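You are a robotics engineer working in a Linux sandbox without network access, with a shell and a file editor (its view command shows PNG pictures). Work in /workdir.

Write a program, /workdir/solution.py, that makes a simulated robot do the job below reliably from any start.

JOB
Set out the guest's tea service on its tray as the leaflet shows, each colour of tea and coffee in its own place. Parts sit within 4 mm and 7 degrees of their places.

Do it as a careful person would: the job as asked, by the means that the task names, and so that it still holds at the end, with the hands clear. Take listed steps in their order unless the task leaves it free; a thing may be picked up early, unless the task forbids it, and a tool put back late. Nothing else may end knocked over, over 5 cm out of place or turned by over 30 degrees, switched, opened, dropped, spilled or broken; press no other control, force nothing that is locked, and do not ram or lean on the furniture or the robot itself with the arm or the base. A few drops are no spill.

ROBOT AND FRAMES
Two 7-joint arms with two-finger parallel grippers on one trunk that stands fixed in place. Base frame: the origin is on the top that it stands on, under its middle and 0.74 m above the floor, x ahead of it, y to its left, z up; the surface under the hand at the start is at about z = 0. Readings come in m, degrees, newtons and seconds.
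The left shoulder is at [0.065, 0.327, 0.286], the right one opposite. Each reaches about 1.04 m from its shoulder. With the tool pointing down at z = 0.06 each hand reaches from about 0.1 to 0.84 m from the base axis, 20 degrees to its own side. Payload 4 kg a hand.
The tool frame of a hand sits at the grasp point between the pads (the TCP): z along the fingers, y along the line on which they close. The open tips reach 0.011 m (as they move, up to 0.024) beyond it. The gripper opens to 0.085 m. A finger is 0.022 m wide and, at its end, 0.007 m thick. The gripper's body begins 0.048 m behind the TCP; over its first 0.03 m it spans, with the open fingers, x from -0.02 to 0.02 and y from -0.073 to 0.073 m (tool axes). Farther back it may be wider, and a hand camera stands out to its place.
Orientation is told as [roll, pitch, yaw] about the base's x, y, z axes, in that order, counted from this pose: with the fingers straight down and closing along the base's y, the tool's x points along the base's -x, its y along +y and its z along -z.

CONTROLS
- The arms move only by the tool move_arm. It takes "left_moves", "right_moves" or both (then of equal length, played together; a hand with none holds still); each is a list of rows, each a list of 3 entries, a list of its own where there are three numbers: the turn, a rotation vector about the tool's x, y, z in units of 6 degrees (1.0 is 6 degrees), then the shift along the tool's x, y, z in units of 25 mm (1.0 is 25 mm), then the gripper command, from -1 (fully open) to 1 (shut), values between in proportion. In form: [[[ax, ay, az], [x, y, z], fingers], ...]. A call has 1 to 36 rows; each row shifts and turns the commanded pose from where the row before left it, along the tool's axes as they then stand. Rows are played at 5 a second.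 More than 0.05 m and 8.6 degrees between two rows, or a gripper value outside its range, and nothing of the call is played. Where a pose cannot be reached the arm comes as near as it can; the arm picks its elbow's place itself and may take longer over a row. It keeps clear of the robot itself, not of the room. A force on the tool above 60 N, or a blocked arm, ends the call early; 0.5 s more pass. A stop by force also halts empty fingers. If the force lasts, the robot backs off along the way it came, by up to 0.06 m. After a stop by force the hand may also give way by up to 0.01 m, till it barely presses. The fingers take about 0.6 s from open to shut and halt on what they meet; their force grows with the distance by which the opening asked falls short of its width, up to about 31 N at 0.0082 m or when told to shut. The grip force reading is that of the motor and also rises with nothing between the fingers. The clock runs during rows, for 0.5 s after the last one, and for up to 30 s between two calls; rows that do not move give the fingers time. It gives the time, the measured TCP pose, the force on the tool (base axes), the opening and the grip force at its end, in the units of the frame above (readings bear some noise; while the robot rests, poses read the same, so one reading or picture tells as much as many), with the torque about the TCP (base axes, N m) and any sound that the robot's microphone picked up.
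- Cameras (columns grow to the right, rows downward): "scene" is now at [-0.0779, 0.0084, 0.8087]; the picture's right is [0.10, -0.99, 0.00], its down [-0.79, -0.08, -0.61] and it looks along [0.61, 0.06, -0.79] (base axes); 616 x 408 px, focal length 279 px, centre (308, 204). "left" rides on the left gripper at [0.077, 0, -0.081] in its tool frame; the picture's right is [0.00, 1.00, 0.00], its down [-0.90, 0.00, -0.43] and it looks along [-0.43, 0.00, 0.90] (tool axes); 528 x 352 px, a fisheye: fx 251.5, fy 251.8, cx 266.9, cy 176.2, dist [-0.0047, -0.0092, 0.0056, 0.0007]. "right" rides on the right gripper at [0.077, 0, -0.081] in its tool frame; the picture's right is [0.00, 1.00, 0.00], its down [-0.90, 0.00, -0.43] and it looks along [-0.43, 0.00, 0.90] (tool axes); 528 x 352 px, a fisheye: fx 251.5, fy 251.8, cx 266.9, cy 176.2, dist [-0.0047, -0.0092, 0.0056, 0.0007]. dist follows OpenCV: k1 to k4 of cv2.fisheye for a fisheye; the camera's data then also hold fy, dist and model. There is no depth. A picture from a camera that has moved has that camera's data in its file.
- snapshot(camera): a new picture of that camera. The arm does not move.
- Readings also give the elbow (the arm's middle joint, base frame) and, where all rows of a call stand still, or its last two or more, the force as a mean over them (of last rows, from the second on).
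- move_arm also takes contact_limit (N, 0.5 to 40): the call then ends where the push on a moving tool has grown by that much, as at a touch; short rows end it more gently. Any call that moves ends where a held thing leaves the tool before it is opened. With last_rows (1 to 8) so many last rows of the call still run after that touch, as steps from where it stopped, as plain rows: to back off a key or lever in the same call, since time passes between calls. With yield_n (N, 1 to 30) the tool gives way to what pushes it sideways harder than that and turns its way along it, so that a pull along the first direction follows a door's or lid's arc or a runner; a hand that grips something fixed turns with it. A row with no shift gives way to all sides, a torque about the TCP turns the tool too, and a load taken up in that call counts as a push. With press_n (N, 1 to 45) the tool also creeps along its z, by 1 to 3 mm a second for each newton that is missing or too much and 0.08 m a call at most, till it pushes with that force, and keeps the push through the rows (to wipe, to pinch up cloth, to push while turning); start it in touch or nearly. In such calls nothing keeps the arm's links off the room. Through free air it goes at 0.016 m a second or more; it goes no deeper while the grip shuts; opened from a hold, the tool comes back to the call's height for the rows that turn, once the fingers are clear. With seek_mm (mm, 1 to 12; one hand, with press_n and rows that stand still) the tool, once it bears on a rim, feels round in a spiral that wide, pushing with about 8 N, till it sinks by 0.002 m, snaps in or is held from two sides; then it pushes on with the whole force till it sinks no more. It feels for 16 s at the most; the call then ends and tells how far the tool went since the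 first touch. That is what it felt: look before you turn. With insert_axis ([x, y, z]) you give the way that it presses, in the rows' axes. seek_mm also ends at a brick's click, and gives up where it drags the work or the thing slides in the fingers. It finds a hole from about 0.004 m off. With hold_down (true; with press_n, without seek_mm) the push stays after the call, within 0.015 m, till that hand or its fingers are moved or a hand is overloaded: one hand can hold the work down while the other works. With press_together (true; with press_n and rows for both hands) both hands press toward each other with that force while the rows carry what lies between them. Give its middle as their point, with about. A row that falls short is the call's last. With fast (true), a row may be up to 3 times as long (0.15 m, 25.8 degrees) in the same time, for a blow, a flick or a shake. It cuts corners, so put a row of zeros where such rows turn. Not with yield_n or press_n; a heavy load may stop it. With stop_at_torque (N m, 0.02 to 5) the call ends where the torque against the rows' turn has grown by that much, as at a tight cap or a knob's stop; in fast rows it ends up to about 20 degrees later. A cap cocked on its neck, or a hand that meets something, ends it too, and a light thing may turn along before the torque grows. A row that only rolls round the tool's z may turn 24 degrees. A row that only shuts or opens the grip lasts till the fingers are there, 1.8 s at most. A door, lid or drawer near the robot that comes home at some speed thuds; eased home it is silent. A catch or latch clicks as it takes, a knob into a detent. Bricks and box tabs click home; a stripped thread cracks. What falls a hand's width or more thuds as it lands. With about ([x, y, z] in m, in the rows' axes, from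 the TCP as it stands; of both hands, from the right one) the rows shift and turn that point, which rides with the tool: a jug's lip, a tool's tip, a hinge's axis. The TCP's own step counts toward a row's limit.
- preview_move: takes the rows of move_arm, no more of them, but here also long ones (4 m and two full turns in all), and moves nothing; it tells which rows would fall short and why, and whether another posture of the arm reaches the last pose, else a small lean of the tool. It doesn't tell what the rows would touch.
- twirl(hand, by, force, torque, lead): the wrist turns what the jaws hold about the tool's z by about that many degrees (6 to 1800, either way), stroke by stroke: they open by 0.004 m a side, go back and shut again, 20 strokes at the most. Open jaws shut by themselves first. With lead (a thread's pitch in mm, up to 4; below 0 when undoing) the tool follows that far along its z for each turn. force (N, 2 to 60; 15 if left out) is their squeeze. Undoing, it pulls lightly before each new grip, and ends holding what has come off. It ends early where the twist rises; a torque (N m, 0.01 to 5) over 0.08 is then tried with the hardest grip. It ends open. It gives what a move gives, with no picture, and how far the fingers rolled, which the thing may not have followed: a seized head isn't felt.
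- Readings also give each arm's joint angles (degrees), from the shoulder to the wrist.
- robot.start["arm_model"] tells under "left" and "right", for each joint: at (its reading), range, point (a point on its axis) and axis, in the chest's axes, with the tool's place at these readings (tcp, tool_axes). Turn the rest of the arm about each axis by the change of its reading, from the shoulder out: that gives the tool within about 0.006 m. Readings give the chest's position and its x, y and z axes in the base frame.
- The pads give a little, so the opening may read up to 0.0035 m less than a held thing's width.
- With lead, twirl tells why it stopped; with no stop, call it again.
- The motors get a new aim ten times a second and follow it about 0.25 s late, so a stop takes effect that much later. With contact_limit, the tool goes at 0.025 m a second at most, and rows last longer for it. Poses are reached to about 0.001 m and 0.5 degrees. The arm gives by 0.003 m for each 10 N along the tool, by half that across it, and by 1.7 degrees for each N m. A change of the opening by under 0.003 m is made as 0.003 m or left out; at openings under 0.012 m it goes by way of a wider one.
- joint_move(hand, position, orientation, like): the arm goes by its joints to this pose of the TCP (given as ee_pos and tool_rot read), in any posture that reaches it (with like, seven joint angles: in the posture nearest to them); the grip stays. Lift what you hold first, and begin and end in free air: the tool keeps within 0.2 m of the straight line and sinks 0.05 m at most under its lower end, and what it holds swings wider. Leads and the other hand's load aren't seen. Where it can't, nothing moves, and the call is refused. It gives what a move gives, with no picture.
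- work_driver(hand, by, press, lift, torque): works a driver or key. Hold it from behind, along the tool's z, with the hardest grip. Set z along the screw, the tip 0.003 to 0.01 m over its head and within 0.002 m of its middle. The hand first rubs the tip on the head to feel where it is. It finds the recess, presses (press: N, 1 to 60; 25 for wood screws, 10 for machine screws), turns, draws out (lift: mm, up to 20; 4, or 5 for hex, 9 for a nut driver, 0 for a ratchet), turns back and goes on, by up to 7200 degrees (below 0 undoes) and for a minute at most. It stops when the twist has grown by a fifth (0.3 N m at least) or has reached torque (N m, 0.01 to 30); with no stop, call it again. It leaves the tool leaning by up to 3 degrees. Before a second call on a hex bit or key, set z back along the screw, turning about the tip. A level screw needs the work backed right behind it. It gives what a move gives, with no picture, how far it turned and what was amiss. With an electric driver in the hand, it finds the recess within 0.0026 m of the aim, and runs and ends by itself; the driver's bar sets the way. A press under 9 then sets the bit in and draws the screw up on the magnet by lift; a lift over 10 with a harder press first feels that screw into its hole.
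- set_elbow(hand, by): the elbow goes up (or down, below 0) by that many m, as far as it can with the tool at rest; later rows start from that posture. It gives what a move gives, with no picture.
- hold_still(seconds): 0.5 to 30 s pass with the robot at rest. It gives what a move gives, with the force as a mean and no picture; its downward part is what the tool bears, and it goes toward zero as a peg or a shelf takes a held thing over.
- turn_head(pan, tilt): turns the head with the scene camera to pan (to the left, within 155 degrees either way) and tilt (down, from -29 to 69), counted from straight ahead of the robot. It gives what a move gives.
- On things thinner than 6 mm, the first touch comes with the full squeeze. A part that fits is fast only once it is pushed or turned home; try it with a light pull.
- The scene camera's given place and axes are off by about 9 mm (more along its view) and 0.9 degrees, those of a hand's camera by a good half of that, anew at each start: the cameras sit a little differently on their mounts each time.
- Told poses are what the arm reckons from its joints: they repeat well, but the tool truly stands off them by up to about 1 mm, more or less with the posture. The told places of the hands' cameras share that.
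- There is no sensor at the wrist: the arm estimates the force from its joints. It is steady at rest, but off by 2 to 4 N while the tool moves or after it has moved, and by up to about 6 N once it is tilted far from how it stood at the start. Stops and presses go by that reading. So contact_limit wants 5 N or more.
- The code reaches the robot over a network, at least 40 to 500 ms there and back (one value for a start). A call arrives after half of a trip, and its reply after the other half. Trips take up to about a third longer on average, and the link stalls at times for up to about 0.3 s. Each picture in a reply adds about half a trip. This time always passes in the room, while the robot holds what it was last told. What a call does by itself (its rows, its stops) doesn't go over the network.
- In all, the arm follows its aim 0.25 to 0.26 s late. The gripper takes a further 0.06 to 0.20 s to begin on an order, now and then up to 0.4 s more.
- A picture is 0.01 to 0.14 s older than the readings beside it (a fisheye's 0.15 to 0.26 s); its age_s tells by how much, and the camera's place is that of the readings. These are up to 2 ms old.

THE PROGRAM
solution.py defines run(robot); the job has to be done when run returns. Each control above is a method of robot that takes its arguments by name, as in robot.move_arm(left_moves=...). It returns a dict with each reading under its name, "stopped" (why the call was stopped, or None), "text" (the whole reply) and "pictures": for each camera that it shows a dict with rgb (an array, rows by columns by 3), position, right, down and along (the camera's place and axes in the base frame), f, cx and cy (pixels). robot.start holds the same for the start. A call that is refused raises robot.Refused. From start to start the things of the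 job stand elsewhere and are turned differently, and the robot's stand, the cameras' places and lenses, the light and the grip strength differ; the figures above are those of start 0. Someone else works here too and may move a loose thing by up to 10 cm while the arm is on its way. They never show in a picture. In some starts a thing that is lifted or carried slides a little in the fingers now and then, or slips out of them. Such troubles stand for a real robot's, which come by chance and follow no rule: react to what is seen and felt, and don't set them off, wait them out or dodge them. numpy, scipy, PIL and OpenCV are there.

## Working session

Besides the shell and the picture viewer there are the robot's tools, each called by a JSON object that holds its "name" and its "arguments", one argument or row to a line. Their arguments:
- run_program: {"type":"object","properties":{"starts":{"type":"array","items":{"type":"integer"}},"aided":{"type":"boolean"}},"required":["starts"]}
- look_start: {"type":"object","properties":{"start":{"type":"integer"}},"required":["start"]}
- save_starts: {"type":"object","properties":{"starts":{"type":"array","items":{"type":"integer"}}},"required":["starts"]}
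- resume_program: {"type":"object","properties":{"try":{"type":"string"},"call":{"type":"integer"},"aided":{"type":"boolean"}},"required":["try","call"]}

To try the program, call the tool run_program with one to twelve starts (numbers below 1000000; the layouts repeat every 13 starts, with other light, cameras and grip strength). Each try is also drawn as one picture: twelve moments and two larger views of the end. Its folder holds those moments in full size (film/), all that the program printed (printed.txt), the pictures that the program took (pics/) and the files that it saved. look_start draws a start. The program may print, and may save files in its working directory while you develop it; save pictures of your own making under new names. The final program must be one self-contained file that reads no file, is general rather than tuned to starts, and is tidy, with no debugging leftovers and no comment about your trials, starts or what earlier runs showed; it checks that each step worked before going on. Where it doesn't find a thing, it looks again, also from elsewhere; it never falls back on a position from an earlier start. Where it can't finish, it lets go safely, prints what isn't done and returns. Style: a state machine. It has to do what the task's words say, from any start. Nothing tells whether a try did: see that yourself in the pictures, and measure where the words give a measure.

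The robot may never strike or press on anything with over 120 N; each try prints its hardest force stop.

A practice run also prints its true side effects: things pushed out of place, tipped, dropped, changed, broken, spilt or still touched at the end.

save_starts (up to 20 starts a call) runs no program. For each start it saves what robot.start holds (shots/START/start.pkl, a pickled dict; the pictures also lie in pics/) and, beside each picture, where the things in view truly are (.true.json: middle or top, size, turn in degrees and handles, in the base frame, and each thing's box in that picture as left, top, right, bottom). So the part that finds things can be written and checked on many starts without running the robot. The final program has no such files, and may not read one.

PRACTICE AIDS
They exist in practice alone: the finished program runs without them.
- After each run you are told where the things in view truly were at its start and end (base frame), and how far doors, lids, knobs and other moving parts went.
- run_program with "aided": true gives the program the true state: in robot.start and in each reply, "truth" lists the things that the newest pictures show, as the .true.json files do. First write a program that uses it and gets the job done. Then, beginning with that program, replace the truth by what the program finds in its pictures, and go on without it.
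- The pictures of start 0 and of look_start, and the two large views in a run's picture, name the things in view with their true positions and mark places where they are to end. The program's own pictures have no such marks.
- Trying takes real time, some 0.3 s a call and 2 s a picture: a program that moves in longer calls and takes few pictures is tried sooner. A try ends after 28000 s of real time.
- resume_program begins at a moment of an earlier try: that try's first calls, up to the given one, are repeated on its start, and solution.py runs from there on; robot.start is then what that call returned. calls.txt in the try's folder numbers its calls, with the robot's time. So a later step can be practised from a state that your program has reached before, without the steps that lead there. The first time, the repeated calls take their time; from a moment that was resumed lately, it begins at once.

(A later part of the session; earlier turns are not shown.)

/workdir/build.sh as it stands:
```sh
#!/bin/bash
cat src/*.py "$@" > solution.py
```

```bash
cd /workdir && cat src/g_planning.py
```

```text
# --------------------------------------------------------------------------- planning

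ROOMY = 6 * MM
LIFT = 0.07
LINK_RADIUS = 0.06


def inside_box(points, low, high):
    return points[((points > low) & (points < high)).all(axis=1)]


class Obstacles:
    """What a hand and its load have to keep clear of: known shapes, and points on other things.

    setbacks are poses of the tool at which a move has failed."""

    def __init__(self, shapes, clutter=None, setbacks=()):
        self.shapes, self.clutter, self.setbacks = shapes, clutter, setbacks
        self.skins = [pose(solid.skin) for solid, pose in shapes]
        self.boxes = [(skin.min(axis=0), skin.max(axis=0)) for skin in self.skins]

    def gaps(self, solid, pose, enough):
        """The distances from the solid to the table and to each shape, up to enough."""
        points, inverse = pose(solid.skin), pose.inverse
        low, high = points.min(axis=0) - enough, points.max(axis=0) + enough
        gaps = np.full(len(self.shapes), enough)
        for i, ((other, place), skin, (least, most)) in enumerate(zip(self.shapes, self.skins, self.boxes)):
            if (low < most).all() and (high > least).all():
                mine, theirs = inside_box(points, least - enough, most + enough), inside_box(skin, low, high)
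                gaps[i] = min(other.distance(place.inverse(mine)).min(initial=enough),
                              solid.distance(inverse(theirs)).min(initial=enough))
        return np.r_[min(points[:, 2].min(), enough), gaps]

    def crowding(self, solid, pose):
        """How much of the clutter is in the solid's way."""
        near = self.clutter[np.linalg.norm(self.clutter - pose(solid.middle), axis=1) < solid.reach]
        return np.clip(1 - solid.distance(pose.inverse(near)) / ROOMY, 0, 2).sum()

    def clear(self, solid, pose, margin):
        return self.gaps(solid, pose, margin).min() >= margin


@lru_cache(maxsize=None)
def grips(kind):
    """The ways to hold the part: each a cost, a hold, and the tool's pose in the part's frame."""
    own, found = Obstacles([(kind.solid, Pose(EZ))]), []
    for hold in kind.holds:
        for spot, depth, side, yaw, pitch in itertools.product(hold.spots, hold.depths, hold.sides, hold.yaws, hold.pitches):
            R = about(EX, 90 * hold.endwise) @ pointing(180 + yaw, pitch)
            grip = Pose((np.array(spot) + R @ [side, 0, depth - tip_reach(hold.width)]) * MM, R)
            if hold.feel or all(own.clear(hand(hold.width + gap, hold.width), grip.shifted(EZ), 2.5 * MM) for gap in (8, 16)):
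                cost = 1.5 * kind.holds.index(hold) + 0.35 * hold.depths.index(depth) + 0.1 * hold.spots.index(spot)
                found.append((cost + (yaw / 160) ** 2 * (not hold.endwise), hold, grip))
    return found


def lean_cost(R):
    """What speaks against each set of tool axes: its lean, and the slope of the line on which the jaws close."""
    rises = np.degrees(np.arcsin(R[..., 2, :].clip(-1, 1)))
    lean, slope = 90 + rises[..., 2], np.abs(rises[..., 1])
    return np.where((lean < 70) & (slope < 40), (lean / 25) ** 2 + (slope / 14) ** 2, np.inf)


def links_clear(arm, joints, obstacles, spare=0.0):
    """Whether the arm's links keep off everything, the other arm included, at these joint angles."""
    links, margin = arm.chain.links(joints), LINK_RADIUS + spare
    return (clearance(links, obstacles.shapes, margin) >= margin
            and np.linalg.norm(links[:, None] - arm.parked_partner, axis=2).min() > 3 * margin)


def can_follow(arm, goals, obstacles):
    """Whether the joints keep off their stops, and the links off everything, on straight lines from goal to goal."""
    joints = arm.joints
    for pose in arm.path(goals, 0.015):
        joints = arm.chain.solve(joints, pose)
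        if joints is None or arm.chain.room(joints).min() < 3 or not links_clear(arm, joints, obstacles):
            return False
    return True


def reach_cost(arm, tool, obstacles):
    """What speaks against the arm's posture at a pose of the tool, and the angle of its last joint there."""
    posture = arm.chain.posture(tool)
    if (posture is None or arm.chain.posture(tool.shifted(EZ * LIFT), margin=2) is None
            or not links_clear(arm, posture, obstacles, spare=0.01)):
        return np.inf, 0.0
    stretched, straight_wrist = max(0, 35 - posture[3]) / 15, max(0, 15 - abs(posture[5])) / 10
    failures = sum(tool.apart(other, [CAMERA]) < 0.025 for other in obstacles.setbacks)
    return stretched ** 2 + straight_wrist ** 2 + (posture[6] / 220) ** 4 + 1.5 * failures, posture[6]


@dataclass
class Stance:
    """One end of a move: the part's pose, the opening (mm) of the jaws around it and the angle of the last joint."""

    cost: float
    part: Pose
    opening: float
    wrist: float


def stances_at(arm, poses, grip, hold, obstacles, gaps, drops=(0,)):
    """The ways in which the arm can have the part at each of the poses; gaps maps a finger's gap to its cost."""
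    found = []
    for pose in poses:
        cost = float(lean_cost(pose.R @ grip.R))
        if cost < np.inf:
            reach, wrist = reach_cost(arm, pose @ grip, obstacles)
            cost += reach
        options = []
        for drop, (gap, extra) in itertools.product(drops, gaps.items()):
            extra += 0.12 * drop
            if cost == np.inf or options and min(option.cost for option in options) <= cost + extra:
                continue
            part, opening = pose.shifted(EZ * drop * MM), max(hold.width + 2 * gap, 13)
            jaws = hand(opening, hold.width)
            room = np.minimum(*(obstacles.gaps(solid, part @ grip, ROOMY) for solid in (jaws, hand(max(hold.width, 13)))))
            if room.min() > -1 * MM and (abs(pose.R[2] @ grip.R[:, 1]) < 0.1 or all(
                    obstacles.clear(jaws, way_out(part @ grip, (part @ grip).p[2] + rise), 2 * MM) for rise in (0.02, 0.04))):
                extra += 4 * ((1 - room / ROOMY) ** 3).sum() + 8 * max(0.0, 0.5 - room.min() / MM)
                extra += 2 * np.log1p(obstacles.crowding(jaws, part @ grip))
                options.append(Stance(cost + extra, part, opening, wrist))
        found += sorted(options, key=lambda option: option.cost)[:1]
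    return found


PICK_GAPS = {7: 0.0, 5: 0.2, 3: 0.8, 2: 1.6}
RELEASE_GAPS = {5: 0.0, 3: 0.1, 1.7: 0.4}


@dataclass
class Plan:
    """How an arm brings a part to a place, or to a free spot if place is None.

    grip is the tool's pose in the part's frame, goal the part's pose when it is let go; openings are in mm."""

    cost: float
    arm: Arm
    thing: Thing
    hold: Hold
    grip: Pose
    goal: Pose
    taking: float
    leaving: float
    place: Place = None

    @property
    def entry(self):
        """Over how long a way down the part is guided at its goal."""
        return (self.place.entry if self.place else 20 if self.thing.kind.thin else 12) * MM

    @property
    def leeway(self):
        return (self.place.leeway if self.place else 6) * MM

    @property
    def drop(self):
        return self.goal.p[2] - self.place.at[2] * MM if self.place else 0.0


def plan_move(thing, goals, place, arms, obstacles, limit=np.inf):
    """The cheapest way to bring the part to one of the goals, or None; arms maps each arm to the cost of using it."""
    if not goals:
        return None
    kind, best = thing.kind, None
    starts = [thing.pose @ turned for turned in kind.turns]
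    axes = np.array([grip.R for _, _, grip in grips(kind)])
    leans = sum(np.min([lean_cost(pose.R @ axes) for pose in poses], axis=0) for poses in (starts, goals))
    bounds = [(rank + lean + extra, rank + extra, arm, hold, grip)
              for (rank, hold, grip), lean in zip(grips(kind), leans) for arm, extra in arms.items()]
    for bound, cost, arm, hold, grip in sorted(bounds, key=lambda entry: entry[0]):
        if bound >= limit:
            break
        picks = stances_at(arm, starts, grip, hold, obstacles, PICK_GAPS)
        puts = picks and stances_at(arm, goals, grip, hold, obstacles, RELEASE_GAPS, place.drops if place else (0,))
        for pick, put in itertools.product(picks, puts):
            total = cost + pick.cost + put.cost + abs(pick.wrist - put.wrist) / 300
            if total < (best.cost if best else limit):
                turned = thing.pose.inverse @ pick.part
                best = Plan(total, arm, thing, hold, turned @ grip, put.part @ turned.inverse,
                            pick.opening, put.opening, place)
                limit = min(limit, 0.8 * total - 0.2)
    return best


def plan_put(plan, held, goals, place, obstacles):
    """The plan changed to the cheapest of the goals for a part that is already in the hand, or None."""
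    arm, drops = plan.arm, place.drops if place else (0,)
    puts = stances_at(arm, goals, held.inverse, plan.hold, obstacles, RELEASE_GAPS, drops)
    put = min(puts, key=lambda stance: stance.cost + abs(stance.wrist - arm.joints[6]) / 100, default=None)
    return put and replace(plan, goal=put.part, leaving=put.opening, place=place)


def free_spots(thing, table, shapes, count=3):
    """Level spots near the part that have the most room around them."""
    taken = table.under([(TRAY, table.tray), *table.holders.values(), *shapes], 0) | table.behind_leaflet | ~table.top
    taken[table.index(np.vstack([table.clutter, circle(200, 0, CELL)[0]]))] = True
    room = ndimage.distance_transform_edt(~taken).ravel() * CELL
    inside, size = table.inside_mat(table.cells), min(thing.kind.solid.reach, 0.05)
    score = np.minimum(room, 0.1) - 0.08 * np.linalg.norm(table.cells - thing.middle, axis=1)
    score[(room < size + 0.012) | (np.abs(inside) < size)] = -np.inf
    spots = []
    while len(spots) < count and score.max() > -np.inf:
        best = score.argmax()
        spots.append(table.cells[best] + EZ * MAT * (inside[best] > 0))
        score[np.linalg.norm(table.cells - spots[-1], axis=1) < 0.06] = -np.inf
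    return spots


def standing_on(spots, kind):
    return resting(kind, spots, [about(EZ, yaw) for yaw in range(0, 360, 30)])


def lying_on(spots, kind):
    return resting(kind, spots, [about(EZ, yaw) @ about(EY, tilt) @ about(EZ, roll)
                                 for yaw in range(0, 360, 45) for tilt in kind.lying[:1] for roll in kind.rolls])


def on_end(kind, tray):
    """Poses of a divider that stands on one end in the card's slot, where the jaws can get at its faces."""
    return resting(kind, [tray(np.array([*CARD_SLOT, 7.5]) * MM)],
                   [tray.R @ about(EZ, yaw) @ about(EY, tilt) for yaw in (90, 270) for tilt in (90, -90)])


def way_out(tool, height):
    """The tool's pose drawn up to a height, square to the line on which the jaws close."""
    up = EZ - tool.R[:, 1] * tool.R[2, 1]
    return tool.shifted(up * (height - tool.p[2]) / up[2])


def hover_route(arm, tool, obstacles):
    """Poses on either side of a grasp and then above it, as low as the open hand passes over everything."""
    behind = tool.shifted(-tool.R[:, 2] * 0.045)
    sides = [behind.shifted(tool.R[:, 1] * [1, 1, 0] * side) for side in (-0.04, 0.04)]
    for height in np.arange(tool.p[2] + 0.045, 0.3, 0.01):
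        route = [arm.raised(pose, height) for pose in (*sides, way_out(tool, height))]
        passed = [Pose(point, tool.R) for a, b in zip(route, route[1:]) for point in np.linspace(a.p, b.p, 7)]
        postures = (arm.chain.posture(pose, margin=0) for pose in route)
        if (all(obstacles.clear(hand(85), pose, 0.015) and not obstacles.crowding(hand(85), pose) for pose in passed)
                and all(joints is None or links_clear(arm, joints, obstacles) for joints in postures)):
            return route
    raise Trouble("there is no room for the hand over the part")


def roomiest(tool, obstacles, loads):
    """The tool's pose shifted a little sideways, away from what its loads brush against."""
    def crowded(shift):
        gaps = np.concatenate([obstacles.gaps(solid, tool.shifted(shift) @ held, 8 * MM) for solid, held in loads])
        return (8 * MM - gaps).sum() + 0.2 * np.linalg.norm(shift)

    return tool.shifted(min(grid(8 * MM, 8 * MM, 4 * MM), key=crowded))


def carrying_route(arm, goal, obstacles, loads):
    """Poses up, across and down to goal, as low as clears everything; loads are solids with their poses in the tool."""
    start = arm.aimed
    for height in np.arange(min(start.p[2], goal.p[2]), 0.5, 0.008):
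        up, over = arm.raised(start, height), arm.raised(goal, height)
        across = [up, *arm.line(up, over, arm.joints, 0.015)[0]]
        if all(obstacles.clear(solid, pose @ held, 0.016) and not obstacles.crowding(solid, pose.shifted(-0.05 * EZ) @ held)
               for solid, held in loads for pose in across):
            return [start.at_height(min(up.p[2], start.p[2] + LIFT)), up, over,
                    goal.at_height(min(over.p[2], goal.p[2] + LIFT)), goal]
    raise Trouble("there is no free way")


def viewpoint(arm, target, distance, side):
    """A pose from which the hand camera looks at target, the hand turned by about side from the line of the arm."""
    azimuth = heading(target - arm.chain.shoulder)
    choices = sorted((abs(tilt - 12) / 15 + abs(wrap(yaw - side)) / 40, tilt, yaw)
                     for tilt in (12, 0, 25, -15, -30) for yaw in range(0, 360, 15))
    for _, tilt, yaw in choices:
        R = pointing(azimuth + yaw, 25.5 - tilt)
        pose = Pose(target - R @ (CAMERA + distance * GAZE), R)
        pose = pose.at_height(max(pose.p[2], 0.33 if pose.p[0] < 0.42 else 0.2))
        if arm.chain.posture(pose, margin=8) is not None:
            return pose
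    return None
```

```bash
cd /workdir && sed -n 1,330p src/h_job.py
```

```text
# --------------------------------------------------------------------------- the job

LOOKOUTS = [(0.53, 0.25, 0), (0.53, -0.1, 0), (0.53, 0.55, 0), (0.53, -0.45, 0)]
SURVEY_SPOTS = [(-0.03, 0.28), (-0.11, 0.37), (0.11, 0.34), (0.12, 0.0),
                (0.11, -0.37), (0.13, -0.5), (0.0, -0.27), (-0.17, -0.35)]
FAR_SPOTS = [(-0.32, 0.33), (-0.32, -0.3), (-0.22, -0.56)]
SURVEY_SIDES = (180, 130, 230, 100, 260, 180)
NUDGES = [(0.4, 0), (1.0, -0.3), (0.6, 0.5), (0.3, -0.7), (-0.3, 0), (1.4, 0.4), (1.3, -0.8), (0.3, 1.0), (2.0, 0),
          (-0.6, -0.6), (-0.6, 0.7), (2.8, 0), (-1.5, 0), (-2.4, 0)]
HEADROOM = 10 * MM
EASY = 8.0


class State(Enum):
    FIND_TRAY = auto()
    SURVEY = auto()
    SEARCH = auto()
    STUDY = auto()
    CHOOSE = auto()
    DETOUR = auto()
    APPROACH = auto()
    GRASP = auto()
    CARRY = auto()
    AIM = auto()
    FOLLOW_TRAY = auto()
    SEAT = auto()
    SQUARE_UP = auto()
    RELEASE = auto()
    VERIFY = auto()
    RECOVER = auto()
    INSPECT = auto()
    FINISH = auto()
    DONE = auto()


class Job:
    """The state machine: each state is the method of its name, and returns the state that follows."""

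    def __init__(self, robot):
        self.rig = Rig(robot)
        self.arms = [Arm(self.rig, side) for side in ("right", "left")]
        self.arm = None             # the arm in use; the other one is parked
        self.tray = self.table = None
        self.loose = []             # the parts that are not yet in place
        self.seated = {}            # the places that are filled, each with its part
        self.bystanders = []        # things that are no part of the job
        self.last_seen = []         # spots from which a part has gone
        self.setbacks = []          # poses of the tool at which a move has failed
        self.subject = None         # the part that needs a closer look or a detour
        self.plan = None
        self.held = None            # the pose of the held part in the tool's frame
        self.target = None          # the tool's pose that seats it
        self.misses = 0             # how often it has not gone in
        self.tries = Counter()

    def run(self):
        state = State.FIND_TRAY
        while state is not State.DONE:
            try:
                state = getattr(self, state.name.lower())()
            except Exception as trouble:
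                print(f"{state.name.lower()}: {trouble}")
                state = State.RECOVER if self.may_try("recover", 30) else State.FINISH

    # ---- what is known

    def may_try(self, what, most):
        self.tries[what] += 1
        return self.tries[what] <= most

    def things(self):
        return [*self.loose, *self.seated.values(), *self.bystanders]

    def shapes(self, but=None):
        return [thing.shape for thing in self.things() if thing is not but]

    def around(self, point, but=None):
        """The shapes that may hide something at the point."""
        return [(solid, pose) for solid, pose in [*self.shapes(but), *self.table.holders.values()]
                if np.linalg.norm(pose(solid.middle) - point) < solid.reach + 0.11]

    def covers(self, thing):
        """The shapes that may hide the part."""
        return self.around(thing.middle, but=thing) + [(TRAY.cover, self.tray)] * self.table.on_tray(thing.middle)

    def obstacles(self, but=None):
        return Obstacles(self.table.shapes + self.shapes(but), self.table.clutter, self.setbacks)

    def open_places(self):
        return [place for place in LEAFLET_STEPS if place not in self.seated]

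    def in_the_way(self, place):
        room = place.on(self.tray)(place.kind.solid.skin)
        return [thing for thing in self.loose if clearance(room, [thing.shape]) < 4 * MM]

    def goals(self, place, thing):
        """The part's poses in the place, unless something else lies there."""
        free = all(other is thing for other in self.in_the_way(place))
        return [place.on(self.tray) @ turned for turned in place.kind.turns * free]

    def spots(self, thing):
        return free_spots(thing, self.table, self.shapes(but=thing))

    def stands(self, thing, spots):
        """Poses in which the part can stand for the time being; a plate needs its holder or a slot for that."""
        kind, holders = thing.kind, self.table.holders
        if not kind.thin:
            return standing_on(spots, kind)
        poses = [holders[kind][1] @ turned for turned in kind.turns if kind in holders]
        if kind in DIVIDERS and abs(thing.pose.R[2, 1]) > 0.3:
            poses += on_end(kind, self.tray)
        return poses

    def missing(self):
        kinds = Counter(place.kind for place in self.open_places()) - Counter(thing.kind for thing in self.loose)
        return list(kinds.elements())

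    def lose(self, thing, where=None):
        self.loose.remove(thing)
        self.last_seen.append(thing.middle if where is None else where)

    def gone(self, thing, views):
        """Whether the views show that the part is no longer where it was."""
        others = self.covers(thing)
        if evidence(thing.kind, thing.pose, views, others)[2] < 0.6:
            return False
        fit = align(thing.kind.solid, thing.pose, views, (3, 3, 3, 0, 0, 0), (6, 3, 1.5), others)
        return merit(thing.kind, fit.pose, views, others) < 0.25

    def measure(self, thing, views, favour=1.12, more=()):
        """The part as the views show it near where it was, or None; in doubt, a part at its place sits in it."""
        if self.table.on_tray(thing.middle):
            self.refit_tray(thing.middle, views, self.shapes())
        others, place = self.covers(thing), self.open_places()[0]
        fits = [settle(thing.kind, thing.pose, views, self.table, others, (8, 4, 2.5, 1.5, 1.5)), *more]
        if thing.kind is place.kind and np.linalg.norm((thing.pose.p - place.on(self.tray).p)[:2]) < 0.015:
            fits += seated(place, self.tray, views, others, favour)
        if thing.kind.lying and not (thing.kind.thin or thing.studied):
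            fits += rivals(thing, views, self.table, others)
        seen = likeliest(fits)
        return seen if seen.merit > 0.32 else None

    def find(self, views, near=None):
        """Adds the missing parts that the views show; the next one may already sit in its place."""
        unmet = [kind for kind in BYSTANDERS if all(thing.kind is not kind for thing in self.bystanders)]
        for thing in detect(self.missing() + unmet, views, self.table, self.things(), near):
            (self.bystanders if thing.kind in BYSTANDERS else self.loose).append(thing)
            if thing.kind.thin and thing.upright and not self.table.on_tray(thing.middle):
                self.table.holders[thing.kind] = HOLDER, thing.pose
        place = self.open_places()[0]
        if self.tries[place] and place.kind in self.missing():
            self.loose += seated(place, self.tray, views, self.around(place.on(self.tray).p) + [(TRAY.cover, self.tray)])

    def recheck(self, views, places):
        """Opens those of the filled places again whose parts the views show out of them."""
        for place in places:
            if place.kind in DIVIDERS or any(other.at[:2] == place.at[:2] and other.at > place.at for other in self.seated):
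                continue
            thing = self.seated.pop(place)
            others = self.covers(thing)
            seen = likeliest([settle(thing.kind, thing.pose, views, self.table, others),
                              *seated(place, self.tray, views, others, 1.3)])
            if self.gone(thing, views):
                self.last_seen.append(thing.middle)
            elif seen.merit > 0.45 and not place.holds(seen, self.tray):
                self.loose.append(seen)
            else:
                self.seated[place] = thing

    def refit_tray(self, point, views, others):
        """Fits the tray to the views around a point; tells whether they show it there."""
        others = [(solid, pose) for solid, pose in others if np.linalg.norm(pose.p - self.tray.p) < 0.3]
        fit = align(TRAY, self.tray, views, (3, 3, 0, 0, 0, 0.1), (5, 3, 1.5, 1.5), others, pivot=point, focus=point)
        if fit.support > 0.3:
            self.move_tray(fit.pose)
        return fit.support > 0.3

    def move_tray(self, pose):
        """Notes a new pose of the tray, and of everything that goes with it."""
        shift, self.tray = pose @ self.tray.inverse, pose
        if self.table:
            for thing in self.things():
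                if self.table.on_tray(thing.middle):
                    thing.pose = shift @ thing.pose
            if self.plan and self.table.on_tray(self.plan.goal.p):
                self.plan.goal = shift @ self.plan.goal
            self.table.tray = pose

    # ---- moving the hand

    def loads(self):
        """The hand and what it holds, each with its pose in the tool's frame."""
        if self.held is None:
            return [(hand(85), Pose())]
        return [(hand(round(self.arm.opening / MM)), Pose()), (self.plan.thing.kind.solid, self.held)]

    def use(self, arm):
        if self.arm not in (None, arm):
            self.travel(self.arm.home)
        self.arm = arm

    def travel(self, goal):
        """Rises until the swing to above goal is clear, swings there and comes down."""
        arm, loads = self.arm, self.loads()
        obstacles = self.obstacles(but=self.held and self.plan.thing) if self.table else Obstacles([])
        for height in (0.2, 0.25, 0.3, 0.35, 0.4):
            if arm.pose.p[2] < height - 0.01:
                arm.go(arm.raised(arm.aimed, height), pace=0.04, rest=0)
            if self.held is None and arm.asked < FULL_OPEN:
                arm.open_to(FULL_OPEN)
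            over = arm.raised(goal, height)
            sweep = arm.sweep(over)
            if sweep and all(links_clear(arm, joints, obstacles) and obstacles.clear(
                    solid, arm.chain.tool_at(joints) @ held, 0.035) for joints in sweep for solid, held in loads):
                arm.swing(over)
                if arm.off(goal) > 4 * MM:
                    arm.go(goal, pace=0.04, rest=2)
                return
        raise Trouble(f"there is no free way for the {arm.side} hand")

    def look_at(self, target, distance, sides):
        """Pictures of the target from each of the sides; where the reach allows no new side, from a step aside."""
        views, across = [], unit(np.cross(EZ, target - self.arm.chain.shoulder))
        for side in sides:
            for step in (0, -0.06, 0.06):
                pose = viewpoint(self.arm, target + across * step, distance, side)
                if pose is not None and all(view.tool.apart(pose, [CAMERA]) > 0.025 for view in views):
                    self.travel(pose)
                    views.append(self.arm.look())
                    break
        return views

    def arm_for(self, point):
        return self.arms[int(point[1] > -0.02)]

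    # ---- states: looking

    def find_tray(self):
        """Parks the arms, then looks for the tray from high up, from one lookout after the other."""
        for arm in self.arms:
            arm.go(arm.raised(arm.aimed, 0.36))
            arm.swing(arm.home)
        for spread, lookout in itertools.product((20, 180), np.array(LOOKOUTS)):
            self.use(self.arm_for(lookout))
            for view in self.look_at(lookout, 0.44, (180,)):
                score, pose = seek_tray([view], level(*lookout), (0.16, 0.32), spread)
                fit = align(TRAY, pose, [view], (20, 20, 0, 0, 0, 5))
                if score > 0.42 and fit.support > 0.5:
                    self.tray = fit.pose
                    return State.SURVEY
        print("The tray was not found.")
        return State.FINISH

    def survey_with(self, arm, side):
        """Pictures of the tray, and pictures of the arm's half of the table."""
        self.use(arm)
        outward = (self.tray.p - arm.chain.shoulder) * [1, 1, 0]
        middle = self.tray.p - unit(outward) * np.clip(np.linalg.norm(outward) - 0.62, 0, 0.12)
        of_tray, around = self.look_at(middle + EZ * 0.01, 0.28, (90, 180, 270)), []
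        for spot in SURVEY_SPOTS + FAR_SPOTS * (self.table is not None):
            if self.arm_for(self.tray([*spot, 0])) is arm:
                around += self.look_at(self.tray([*spot, 0]), 0.32, (side,))
        if self.arm_for(self.tray.p + EY * 0.1) is arm:
            around += self.look_at(self.tray([-0.1, 0, 0.1]), 0.3, (180,))
        return of_tray, around

    def calibrate_camera(self, arm, of_tray, around):
        """Finds how the arm's camera truly sits, and its colour cast; the first camera also fixes the tray's pose."""
        known = any(other.calibrated for other in self.arms)
        tray = self.tray if known else seek_tray(of_tray, self.tray, (0.05, 0.05), 6)[1]
        mount, fit = calibrate(of_tray + around, arm.mount, tray, known)
        if fit.support > 0.7:
            arm.mount, arm.cast, arm.calibrated = mount, colour_cast(of_tray, fit.pose), True
            self.move_tray(fit.pose)
            for view in of_tray + around:
                view.cast = arm.cast

    def survey(self):
        """Looks over the whole table, each time from another side, and finds the parts that are not yet in place."""
        if not self.may_try("survey", len(SURVEY_SIDES)):
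            return State.FINISH
        arms = sorted(self.arms, key=lambda arm: arm is self.arm_for(self.tray.p + EY * 0.1))
        pictures = [(arm, *self.survey_with(arm, SURVEY_SIDES[self.tries["survey"] - 1])) for arm in arms]
        views = []
        for arm, of_tray, around in reversed(pictures):
            if of_tray and not arm.calibrated:
                self.calibrate_camera(arm, of_tray, around)
            views += (of_tray + around) * arm.calibrated
        if len(views) < 5:
            raise Trouble("the hand cameras do not show the tray")
        first = self.table is None
        if first:
            self.table = Table(self.tray, views, self.seated)
        earlier, self.loose, self.last_seen = self.loose, [], []
        self.find(views)
        for thing in earlier:
            if (thing.kind in self.missing() and not any(overlap(thing, other) for other in self.things())
                    and not self.gone(thing, views)):
                self.loose.append(thing)
        self.table.map_clutter(views, self.things())
        return State.SURVEY if first and self.missing() else State.CHOOSE

    def search(self):
        """Looks again where something has gone from its spot."""
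        spot = self.last_seen.pop() * [1, 1, 0]
        self.use(self.arm_for(spot))
        views = self.look_at(spot, 0.28, (110, 250, 180))
        for thing in list(self.loose):
            if np.linalg.norm((thing.middle - spot)[:2]) < 0.13 and self.gone(thing, views):
                self.loose.remove(thing)
        self.find(views, near=spot)
        return State.SURVEY if self.missing() and not self.last_seen and self.tries["survey"] < 3 else State.CHOOSE

    def study(self):
        """Measures an awkward part, and what stands around it, from all sides."""
        thing = self.subject
        self.use(self.arm_for(thing.middle))
        views = self.look_at(thing.middle, 0.22, (60, 120, 180, 240, 300))
        self.find(views, near=thing.middle)
        if thing.kind.body:
            thing.pose = with_handle(thing.pose, views)
        for other in self.loose + self.bystanders:
            if other is not thing and clearance(thing.middle[None], [other.shape], 0.08) < 0.08:
                other.pose = (self.measure(other, views) or other).pose
        seen = self.measure(thing, views, more=tumbled(thing.kind, thing.middle, views, self.table, self.covers(thing)))
        if seen is None:
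            self.lose(thing)
        else:
```

```bash
cd /workdir && sed -n 331,640p src/h_job.py
```

```text
            thing.pose = right_way_up(thing, seen.pose, views) if thing.kind.thin and seen.fallen else seen.pose
            thing.studied = True
            self.recheck(views, [place for place, other in self.seated.items()
                                 if clearance(thing.middle[None], [other.shape], 0.08) < 0.08])
        return State.CHOOSE

    def inspect(self):
        """Looks over the finished tray; what has left its place is sought and set in again."""
        self.use(self.arm_for(self.tray.p))
        views = self.look_at(self.tray.p, 0.28, (110, 250, 180))
        self.refit_tray(self.tray.p, views, self.shapes())
        self.recheck(views, list(self.seated))
        return State.CHOOSE if self.open_places() and self.may_try("inspect", 3) else State.FINISH

    # ---- states: planning

    def cheapest(self, choices, limit=np.inf):
        """The best plan among the choices: each a part, its goals, their place and an extra cost."""
        best = None
        for thing, goals, place, extra in choices:
            arms = {arm: extra + 0.5 * (arm is not self.arm) for arm in self.arms if arm.calibrated}
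            best = plan_move(thing, goals, place, arms, self.obstacles(but=thing), best.cost if best else limit) or best
        return best

    def choose(self):
        """Plans the leaflet's next step."""
        if not self.open_places():
            return State.INSPECT
        place = self.open_places()[0]
        for thing in self.loose:
            if place.holds(thing, self.tray):
                self.loose.remove(thing)
                self.seated[place] = thing
                return State.CHOOSE
        if self.last_seen:
            return State.SEARCH
        things = [thing for thing in self.loose if thing.kind is place.kind]
        if not things:
            return State.SURVEY
        if not self.may_try(place, 30):
            return State.FINISH
        at = place.on(self.tray).p
        strays = self.in_the_way(place) or [thing for thing in self.loose if self.table.on_tray(thing.middle) and (
            thing.kind is place.kind or np.linalg.norm(thing.middle - at) < 0.07)]
        self.plan = self.cheapest([(thing, self.goals(place, thing), place, 3 * np.linalg.norm(thing.middle - at))
                                   for thing in strays or things if thing.kind is place.kind and thing.upright], EASY)
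        if self.plan and (self.tries[place] == 1 or self.plan.thing.studied):
            return State.APPROACH
        self.subject = self.plan.thing if self.plan else min(strays or things, key=lambda thing: (
            thing.kind is place.kind, self.tries[thing, "no way"], -thing.middle[2] if strays else thing.pose.tilt))
        return State.DETOUR if self.subject.studied else State.STUDY

    def layovers(self, thing, spots, extra):
        """Choices of laying a fallen part anew, each with the cost of standing it up from there."""
        arms, obstacles = {arm: 0 for arm in self.arms if arm.calibrated}, self.obstacles(but=thing)
        for spot in spots:
            for pose in lying_on([spot], thing.kind):
                laid = Thing(thing.kind, pose)
                after = plan_move(laid, self.stands(laid, [spot]), None, arms, obstacles, 24)
                if after:
                    yield thing, [pose], None, after.cost + extra

    def clearings(self, thing):
        """Choices of setting aside a part that stands close to this one."""
        skin = thing.pose(thing.kind.solid.skin)
        for other in self.loose:
            if other is not thing and not other.kind.thin and clearance(skin, [other.shape]) < 0.025:
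                yield other, standing_on(self.spots(other), other.kind), None, 25

    def detour(self):
        """Plans for an awkward part: a harder move to its place, standing it elsewhere, laying it anew, or making room."""
        thing, place = self.subject, self.open_places()[0]
        spots, again = self.spots(thing), 20 * self.tries[thing.kind, "set aside"]
        aside = 3 + again if thing.upright or thing.kind.thin else 0 if thing.fallen else again
        choices = [(thing, self.stands(thing, spots), None, aside)]
        if thing.kind is place.kind and (thing.kind.thin or not thing.fallen):
            choices.append((thing, self.goals(place, thing), place, 0 if thing.upright or thing.kind.thin else 8))
        self.plan = self.cheapest(choices, 11) or self.cheapest(
            [*choices, *self.layovers(thing, spots * thing.fallen, 2 + again), *self.clearings(thing)])
        if self.plan is None:
            thing.studied = False
            if self.may_try((thing, "no way"), 2):
                return State.CHOOSE
            print(f"No way was found to move the {thing.kind.name}.")
            return State.FINISH
        return State.APPROACH

    # ---- states: moving one part

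    def approach(self):
        """Hovers over the part and measures it from two sides."""
        plan, arm, thing = self.plan, self.plan.arm, self.plan.thing
        self.use(arm)
        hovers = hover_route(arm, thing.pose @ plan.grip, self.obstacles())
        self.travel(hovers[0])
        views = [arm.look()]
        arm.go(hovers[1], rest=2)
        views.append(arm.look())
        for other in list(self.loose):
            if other is not thing and np.linalg.norm(other.middle - thing.middle) < 0.17 and self.gone(other, views):
                self.lose(other)
        seen = self.measure(thing, views)
        if seen is None:
            self.lose(thing)
        if self.last_seen:
            return State.CHOOSE
        shift, tip = np.linalg.norm(seen.middle - thing.middle), angle_between(seen.pose.R[:, 2], thing.pose.R[:, 2])
        thing.pose, thing.studied = seen.pose, thing.studied and shift < 12 * MM
        if (shift > 7 * MM or tip > 8 and self.may_try((thing, "tipped"), 3)
                or not stances_at(arm, [thing.pose], plan.grip, plan.hold, self.obstacles(but=thing), PICK_GAPS)):
            return State.CHOOSE
        tool, height, arm.asked = thing.pose @ plan.grip, hovers[2].p[2], plan.taking * MM
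        arm.go(arm.raised(way_out(tool, height), height), rest=0)
        arm.go(way_out(tool, tool.p[2] + 0.04), pace=0.02)
        return State.GRASP

    def grasp(self):
        """Comes down around the part, makes sure that it is still there, and closes the jaws."""
        plan, arm, thing = self.plan, self.arm, self.plan.thing
        hold, tool = plan.hold, thing.pose @ plan.grip
        if arm.feel(tool.p + EZ * 3 * MM * hold.feel, 4 * MM) < 2 * MM and not self.gone(thing, [arm.look()]):
            if hold.feel:
                rise = arm.feel(tool.p - EZ * 4 * MM, 0.8 * MM, TOUCH - 1) - 3 * MM
                thing.pose, tool = thing.pose.shifted(EZ * rise * (rise > -2.5 * MM)), tool.shifted(EZ * rise)
                arm.go(tool)
            if arm.close_on(hold.width * MM, hold.squeeze * MM):
                self.held = tool.shifted(tool.R @ (tool.inverse(arm.pose.p) * [1, 0, 1])).inverse @ thing.pose
                self.misses = 0
                return State.CARRY
            arm.open_to(plan.taking * MM)
        self.setbacks.append(tool)
        arm.go(way_out(arm.aimed, tool.p[2] + LIFT))
        self.lose(thing)
        return State.CHOOSE

    def carry(self):
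        """Lifts the part a little, rights it if it leans, and brings it over its goal: on a low way if the arm can."""
        plan, arm, solid = self.plan, self.arm, self.plan.thing.kind.solid
        loads, obstacles = self.loads(), self.obstacles(but=plan.thing)
        lifted = arm.aimed.shifted(EZ * 0.012)
        guided = plan.thing.kind.thin or self.table.on_tray(lifted.p)
        arm.go(lifted if guided else roomiest(lifted, obstacles, loads), pace=0.006, rest=0)
        part = arm.aimed @ self.held
        righted = arm.aimed.turned(unit(np.cross(part.R[:, 2], EZ)) * np.radians(part.tilt), part(solid.middle))
        if 5 < part.tilt < 35 and all(obstacles.clear(load, righted @ held, 2 * MM) for load, held in loads):
            arm.go(righted, rest=0)
        over = plan.goal.shifted(EZ * (plan.entry + HEADROOM)) @ self.held.inverse
        route = carrying_route(arm, over, obstacles, loads)
        if not can_follow(arm, [*route, plan.goal @ self.held.inverse], obstacles):
            arm.go(*route[:2], pace=0.015, rest=0)
            self.travel(route[2])
            route = route[3:]
        arm.go(*route, pace=0.015, rest=2)
        return State.AIM

    def aim(self):
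        """Finds the tool's pose that puts the held part at its goal, from a picture of both."""
        plan, arm, thing = self.plan, self.arm, self.plan.thing
        if not arm.holding:
            raise Trouble(f"the {thing.kind.name} has slipped out")
        view = arm.look()
        before, self.held = self.held, in_hand(thing, self.held, view, keen=self.misses == 1)
        slid = self.held.apart(before, thing.kind.solid.skin) > 5 * MM
        awkward = reach_cost(arm, plan.goal @ self.held.inverse, self.obstacles(but=thing))[0] == np.inf
        if (slid or awkward) and self.may_try((thing, "slid"), 5):
            return self.replan(plan.place)
        others = self.shapes(but=thing) + [(thing.kind.solid, arm.pose @ self.held)]
        if (self.table.on_tray(plan.goal.p) and not self.refit_tray(plan.goal.p, [view], others)
                and self.may_try((plan.place, "tray"), 1)):
            return State.FOLLOW_TRAY
        across, (along_pads, across_pads) = unit(arm.aimed.R[:, 1] * [1, 1, 0]), NUDGES[self.misses]
        self.target = plan.goal.shifted((np.cross(across, EZ) * along_pads + across * across_pads) * MM) @ self.held.inverse
        return State.SEAT

    def replan(self, place):
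        """Plans anew for the part in the hand: to its place if the grip still allows that, else to a free spot."""
        plan, thing = self.plan, self.plan.thing
        obstacles, spots = self.obstacles(but=thing), self.spots(thing)
        if place:
            choices = [(self.goals(place, thing), place)]
        else:
            choices = [([plan.goal], None)]
        lying = [pose @ turned for pose in lying_on(spots, thing.kind) for turned in thing.kind.turns]
        choices += [(self.stands(thing, spots), None), ([thing.pose, *lying], None)]
        for goals, place in choices:
            changed = plan_put(plan, self.held, goals, place, obstacles)
            if changed:
                self.plan = changed
                return State.CARRY
        raise Trouble(f"there is nowhere to put the {thing.kind.name}")

    def follow_tray(self):
        """Looks for the tray from higher up, since it does not show where it stood."""
        arm, thing = self.arm, self.plan.thing
        arm.go(arm.raised(arm.aimed, arm.pose.p[2] + 0.12), rest=2)
        view = arm.look()
        fit = align(TRAY, seek_tray([view], self.tray, (0.11, 0.11), 30)[1], [view], (8, 8, 0, 0, 0, 3),
                    others=[(thing.kind.solid, arm.pose @ self.held)])
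        if fit.support > 0.35 and fit.pose.apart(self.tray, TRAY.skin) > 4 * MM:
            self.move_tray(fit.pose)
        return self.replan(self.plan.place)

    def seat(self):
        """Lowers the part until it touches, and checks by the height that it has gone in."""
        plan, arm, target = self.plan, self.arm, self.target
        over = target.shifted(EZ * (plan.entry + HEADROOM))
        beyond = 0 if plan.drop > MM else 4 * MM
        arm.go(over, pace=0.01)
        arm.feel(target.p - EZ * beyond, 1.2 * MM)
        short = arm.pose.p[2] - max(target.p[2], min((plan.goal @ plan.grip).p[2], target.p[2] + 2.5 * MM))
        if 2.5 * MM < short < plan.leeway:
            arm.feel(arm.aimed.p - EZ * (short + beyond), 1.2 * MM, 2 * TOUCH)
        if short < plan.leeway or not arm.holding:
            return State.RELEASE
        arm.go(over, pace=0.008, rest=2)
        self.misses += 1
        if self.misses == len(NUDGES):
            raise Trouble(f"the {plan.thing.kind.name} does not go in")
        return State.SQUARE_UP if plan.place and plan.place.kind in DIVIDERS else State.AIM

    def square_up(self):
        """Presses a divider level on the tray's deck: caught by one end, it may have swung in the jaws."""
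        arm = self.arm
        high = arm.aimed.shifted(EZ * 0.02)
        flat = self.target.shifted(self.tray.R @ [0, -BOX[1], REAR_DECK - self.plan.place.at[2]] * MM)
        arm.go(high, flat.at_height(high.p[2]), flat.shifted(EZ * 0.025), pace=0.015)
        lower = arm.feel(flat.p - EZ * 5 * MM, 1.2 * MM, 2 * TOUCH) - 5 * MM
        if abs(lower) > 2.5 * MM:
            self.held = arm.aimed.inverse @ (arm.aimed @ self.held).shifted(-EZ * lower)
        return State.CARRY

    def release(self):
        """Lets go and backs off."""
        plan, arm = self.plan, self.arm
        arm.open_to(plan.leaving * MM, rest=3)
        self.held = None
        self.tries[plan.thing.kind, "set aside"] = 0 if plan.place else self.tries[plan.thing.kind, "set aside"] + 1
        plan.thing.pose, plan.thing.studied = plan.goal.shifted(-EZ * plan.drop), False
        tool = arm.aimed
        arm.go(way_out(tool, tool.p[2] + 0.02), pace=0.008, rest=0)
        arm.go(way_out(tool, tool.p[2] + 0.055), rest=0)
        arm.open_to(FULL_OPEN, rest=3)
        return State.VERIFY

    def verify(self):
        """Checks in a picture that the part has come to stand where it should."""
        plan, thing = self.plan, self.plan.thing
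        seen = self.measure(thing, [self.arm.look()], favour=1.26)
        if seen and (plan.place is None or plan.place.holds(seen, self.tray)):
            thing.pose = seen.pose
            return State.CHOOSE
        self.subject = thing
        return State.STUDY

    # ---- states: when something has gone wrong, and the end

    def let_go(self):
        """Sets down what the hand still holds right where it is, and backs off."""
        arm = self.arm
        while arm.holding and arm.pose.p[2] > 0 and arm.feel(arm.aimed.p - EZ * 0.05, 2 * MM) < 2 * MM:
            pass
        self.lose(self.plan.thing, (arm.pose @ self.held).p)
        self.held = None
        arm.open_to(self.plan.taking * MM, rest=3)
        arm.go(arm.raised(arm.aimed, arm.pose.p[2] + LIFT), pace=0.015)

    def recover(self):
        """Puts back what is still in the hand; what has slipped out is sought where the hand stood."""
        if self.table is None:
            return State.FIND_TRAY if self.may_try("start", 3) else State.FINISH
        if self.plan:
            self.setbacks += [self.plan.thing.pose @ self.plan.grip, self.plan.goal @ self.plan.grip]
        if self.held is None:
            if self.tries["recover"] % 2:
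                self.travel(self.arm.home)
            return State.CHOOSE
        if self.arm.holding and self.may_try((self.plan.thing, "put back"), 2):
            self.plan, self.misses = replace(self.plan, goal=self.plan.thing.pose, place=None), 0
            return self.replan(None)
        self.let_go()
        return State.CHOOSE

    def finish(self):
        """Frees and parks the hands, and tells what is not done."""
        for place in self.open_places():
            print(f"Not done: the {place.kind.name} is not in its place.")
        try:
            if self.held is not None:
                self.let_go()
            if self.arm is not None:
                self.travel(self.arm.home)
        except Trouble as trouble:
            print(f"finish: {trouble}")
        return State.DONE


def run(robot):
    Job(robot).run()
```

```bash
cd /workdir && ./build.sh && python - <<'E'
import ast,re,collections
src=open('solution.py').read()
t=ast.parse(src)
names=collections.Counter(re.findall(r'[A-Za-z_][A-Za-z_0-9]*',src))
defs=set()
for n in ast.walk(t):
    if isinstance(n,(ast.FunctionDef,ast.ClassDef)): defs.add(n.name)
    if isinstance(n,ast.Name) and isinstance(n.ctx,ast.Store): defs.add(n.id)
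    if isinstance(n,ast.Attribute) and isinstance(n.ctx,ast.Store): defs.add(n.attr)
    if isinstance(n,ast.alias): defs.add(n.asname or n.name)
    if isinstance(n,ast.arg): defs.add(n.arg)
print([d for d in defs if names[d]==1])
# locals never read
for f in ast.walk(t):
    if isinstance(f,ast.FunctionDef):
        st={n.id for n in ast.walk(f) if isinstance(n,ast.Name) and isinstance(n.ctx,ast.Store)}|{a.arg for a in f.args.args}
        ld={n.id for n in ast.walk(f) if isinstance(n,ast.Name) and isinstance(n.ctx,ast.Load)}
        u=st-ld-{'_','self'}
        if u: print(f.name,u)
print(max(map(len,src.splitlines())), len(src.splitlines()))
print(re.findall(r'open\(|pickle|truth|TODO|debug|sleep',src))
E
python -m pyflakes solution.py 2>&1 | head; cp solution.py final_v8.py
```

```text
['study', 'seat', 'aim', 'follow_tray', 'choose', 'carry', 'search', 'release', '__matmul__', 'approach', 'find_tray', '__call__', 'square_up', 'verify']
edges {'eye'}
126 2437
[]
python3.13: No module named pyflakes
```

```bash
cd /workdir && md5sum solution.py final_v8.py
```

```text
b058a5d0e84a508fa69ef5fdb66cf2e1  solution.py
b058a5d0e84a508fa69ef5fdb66cf2e1  final_v8.py
```

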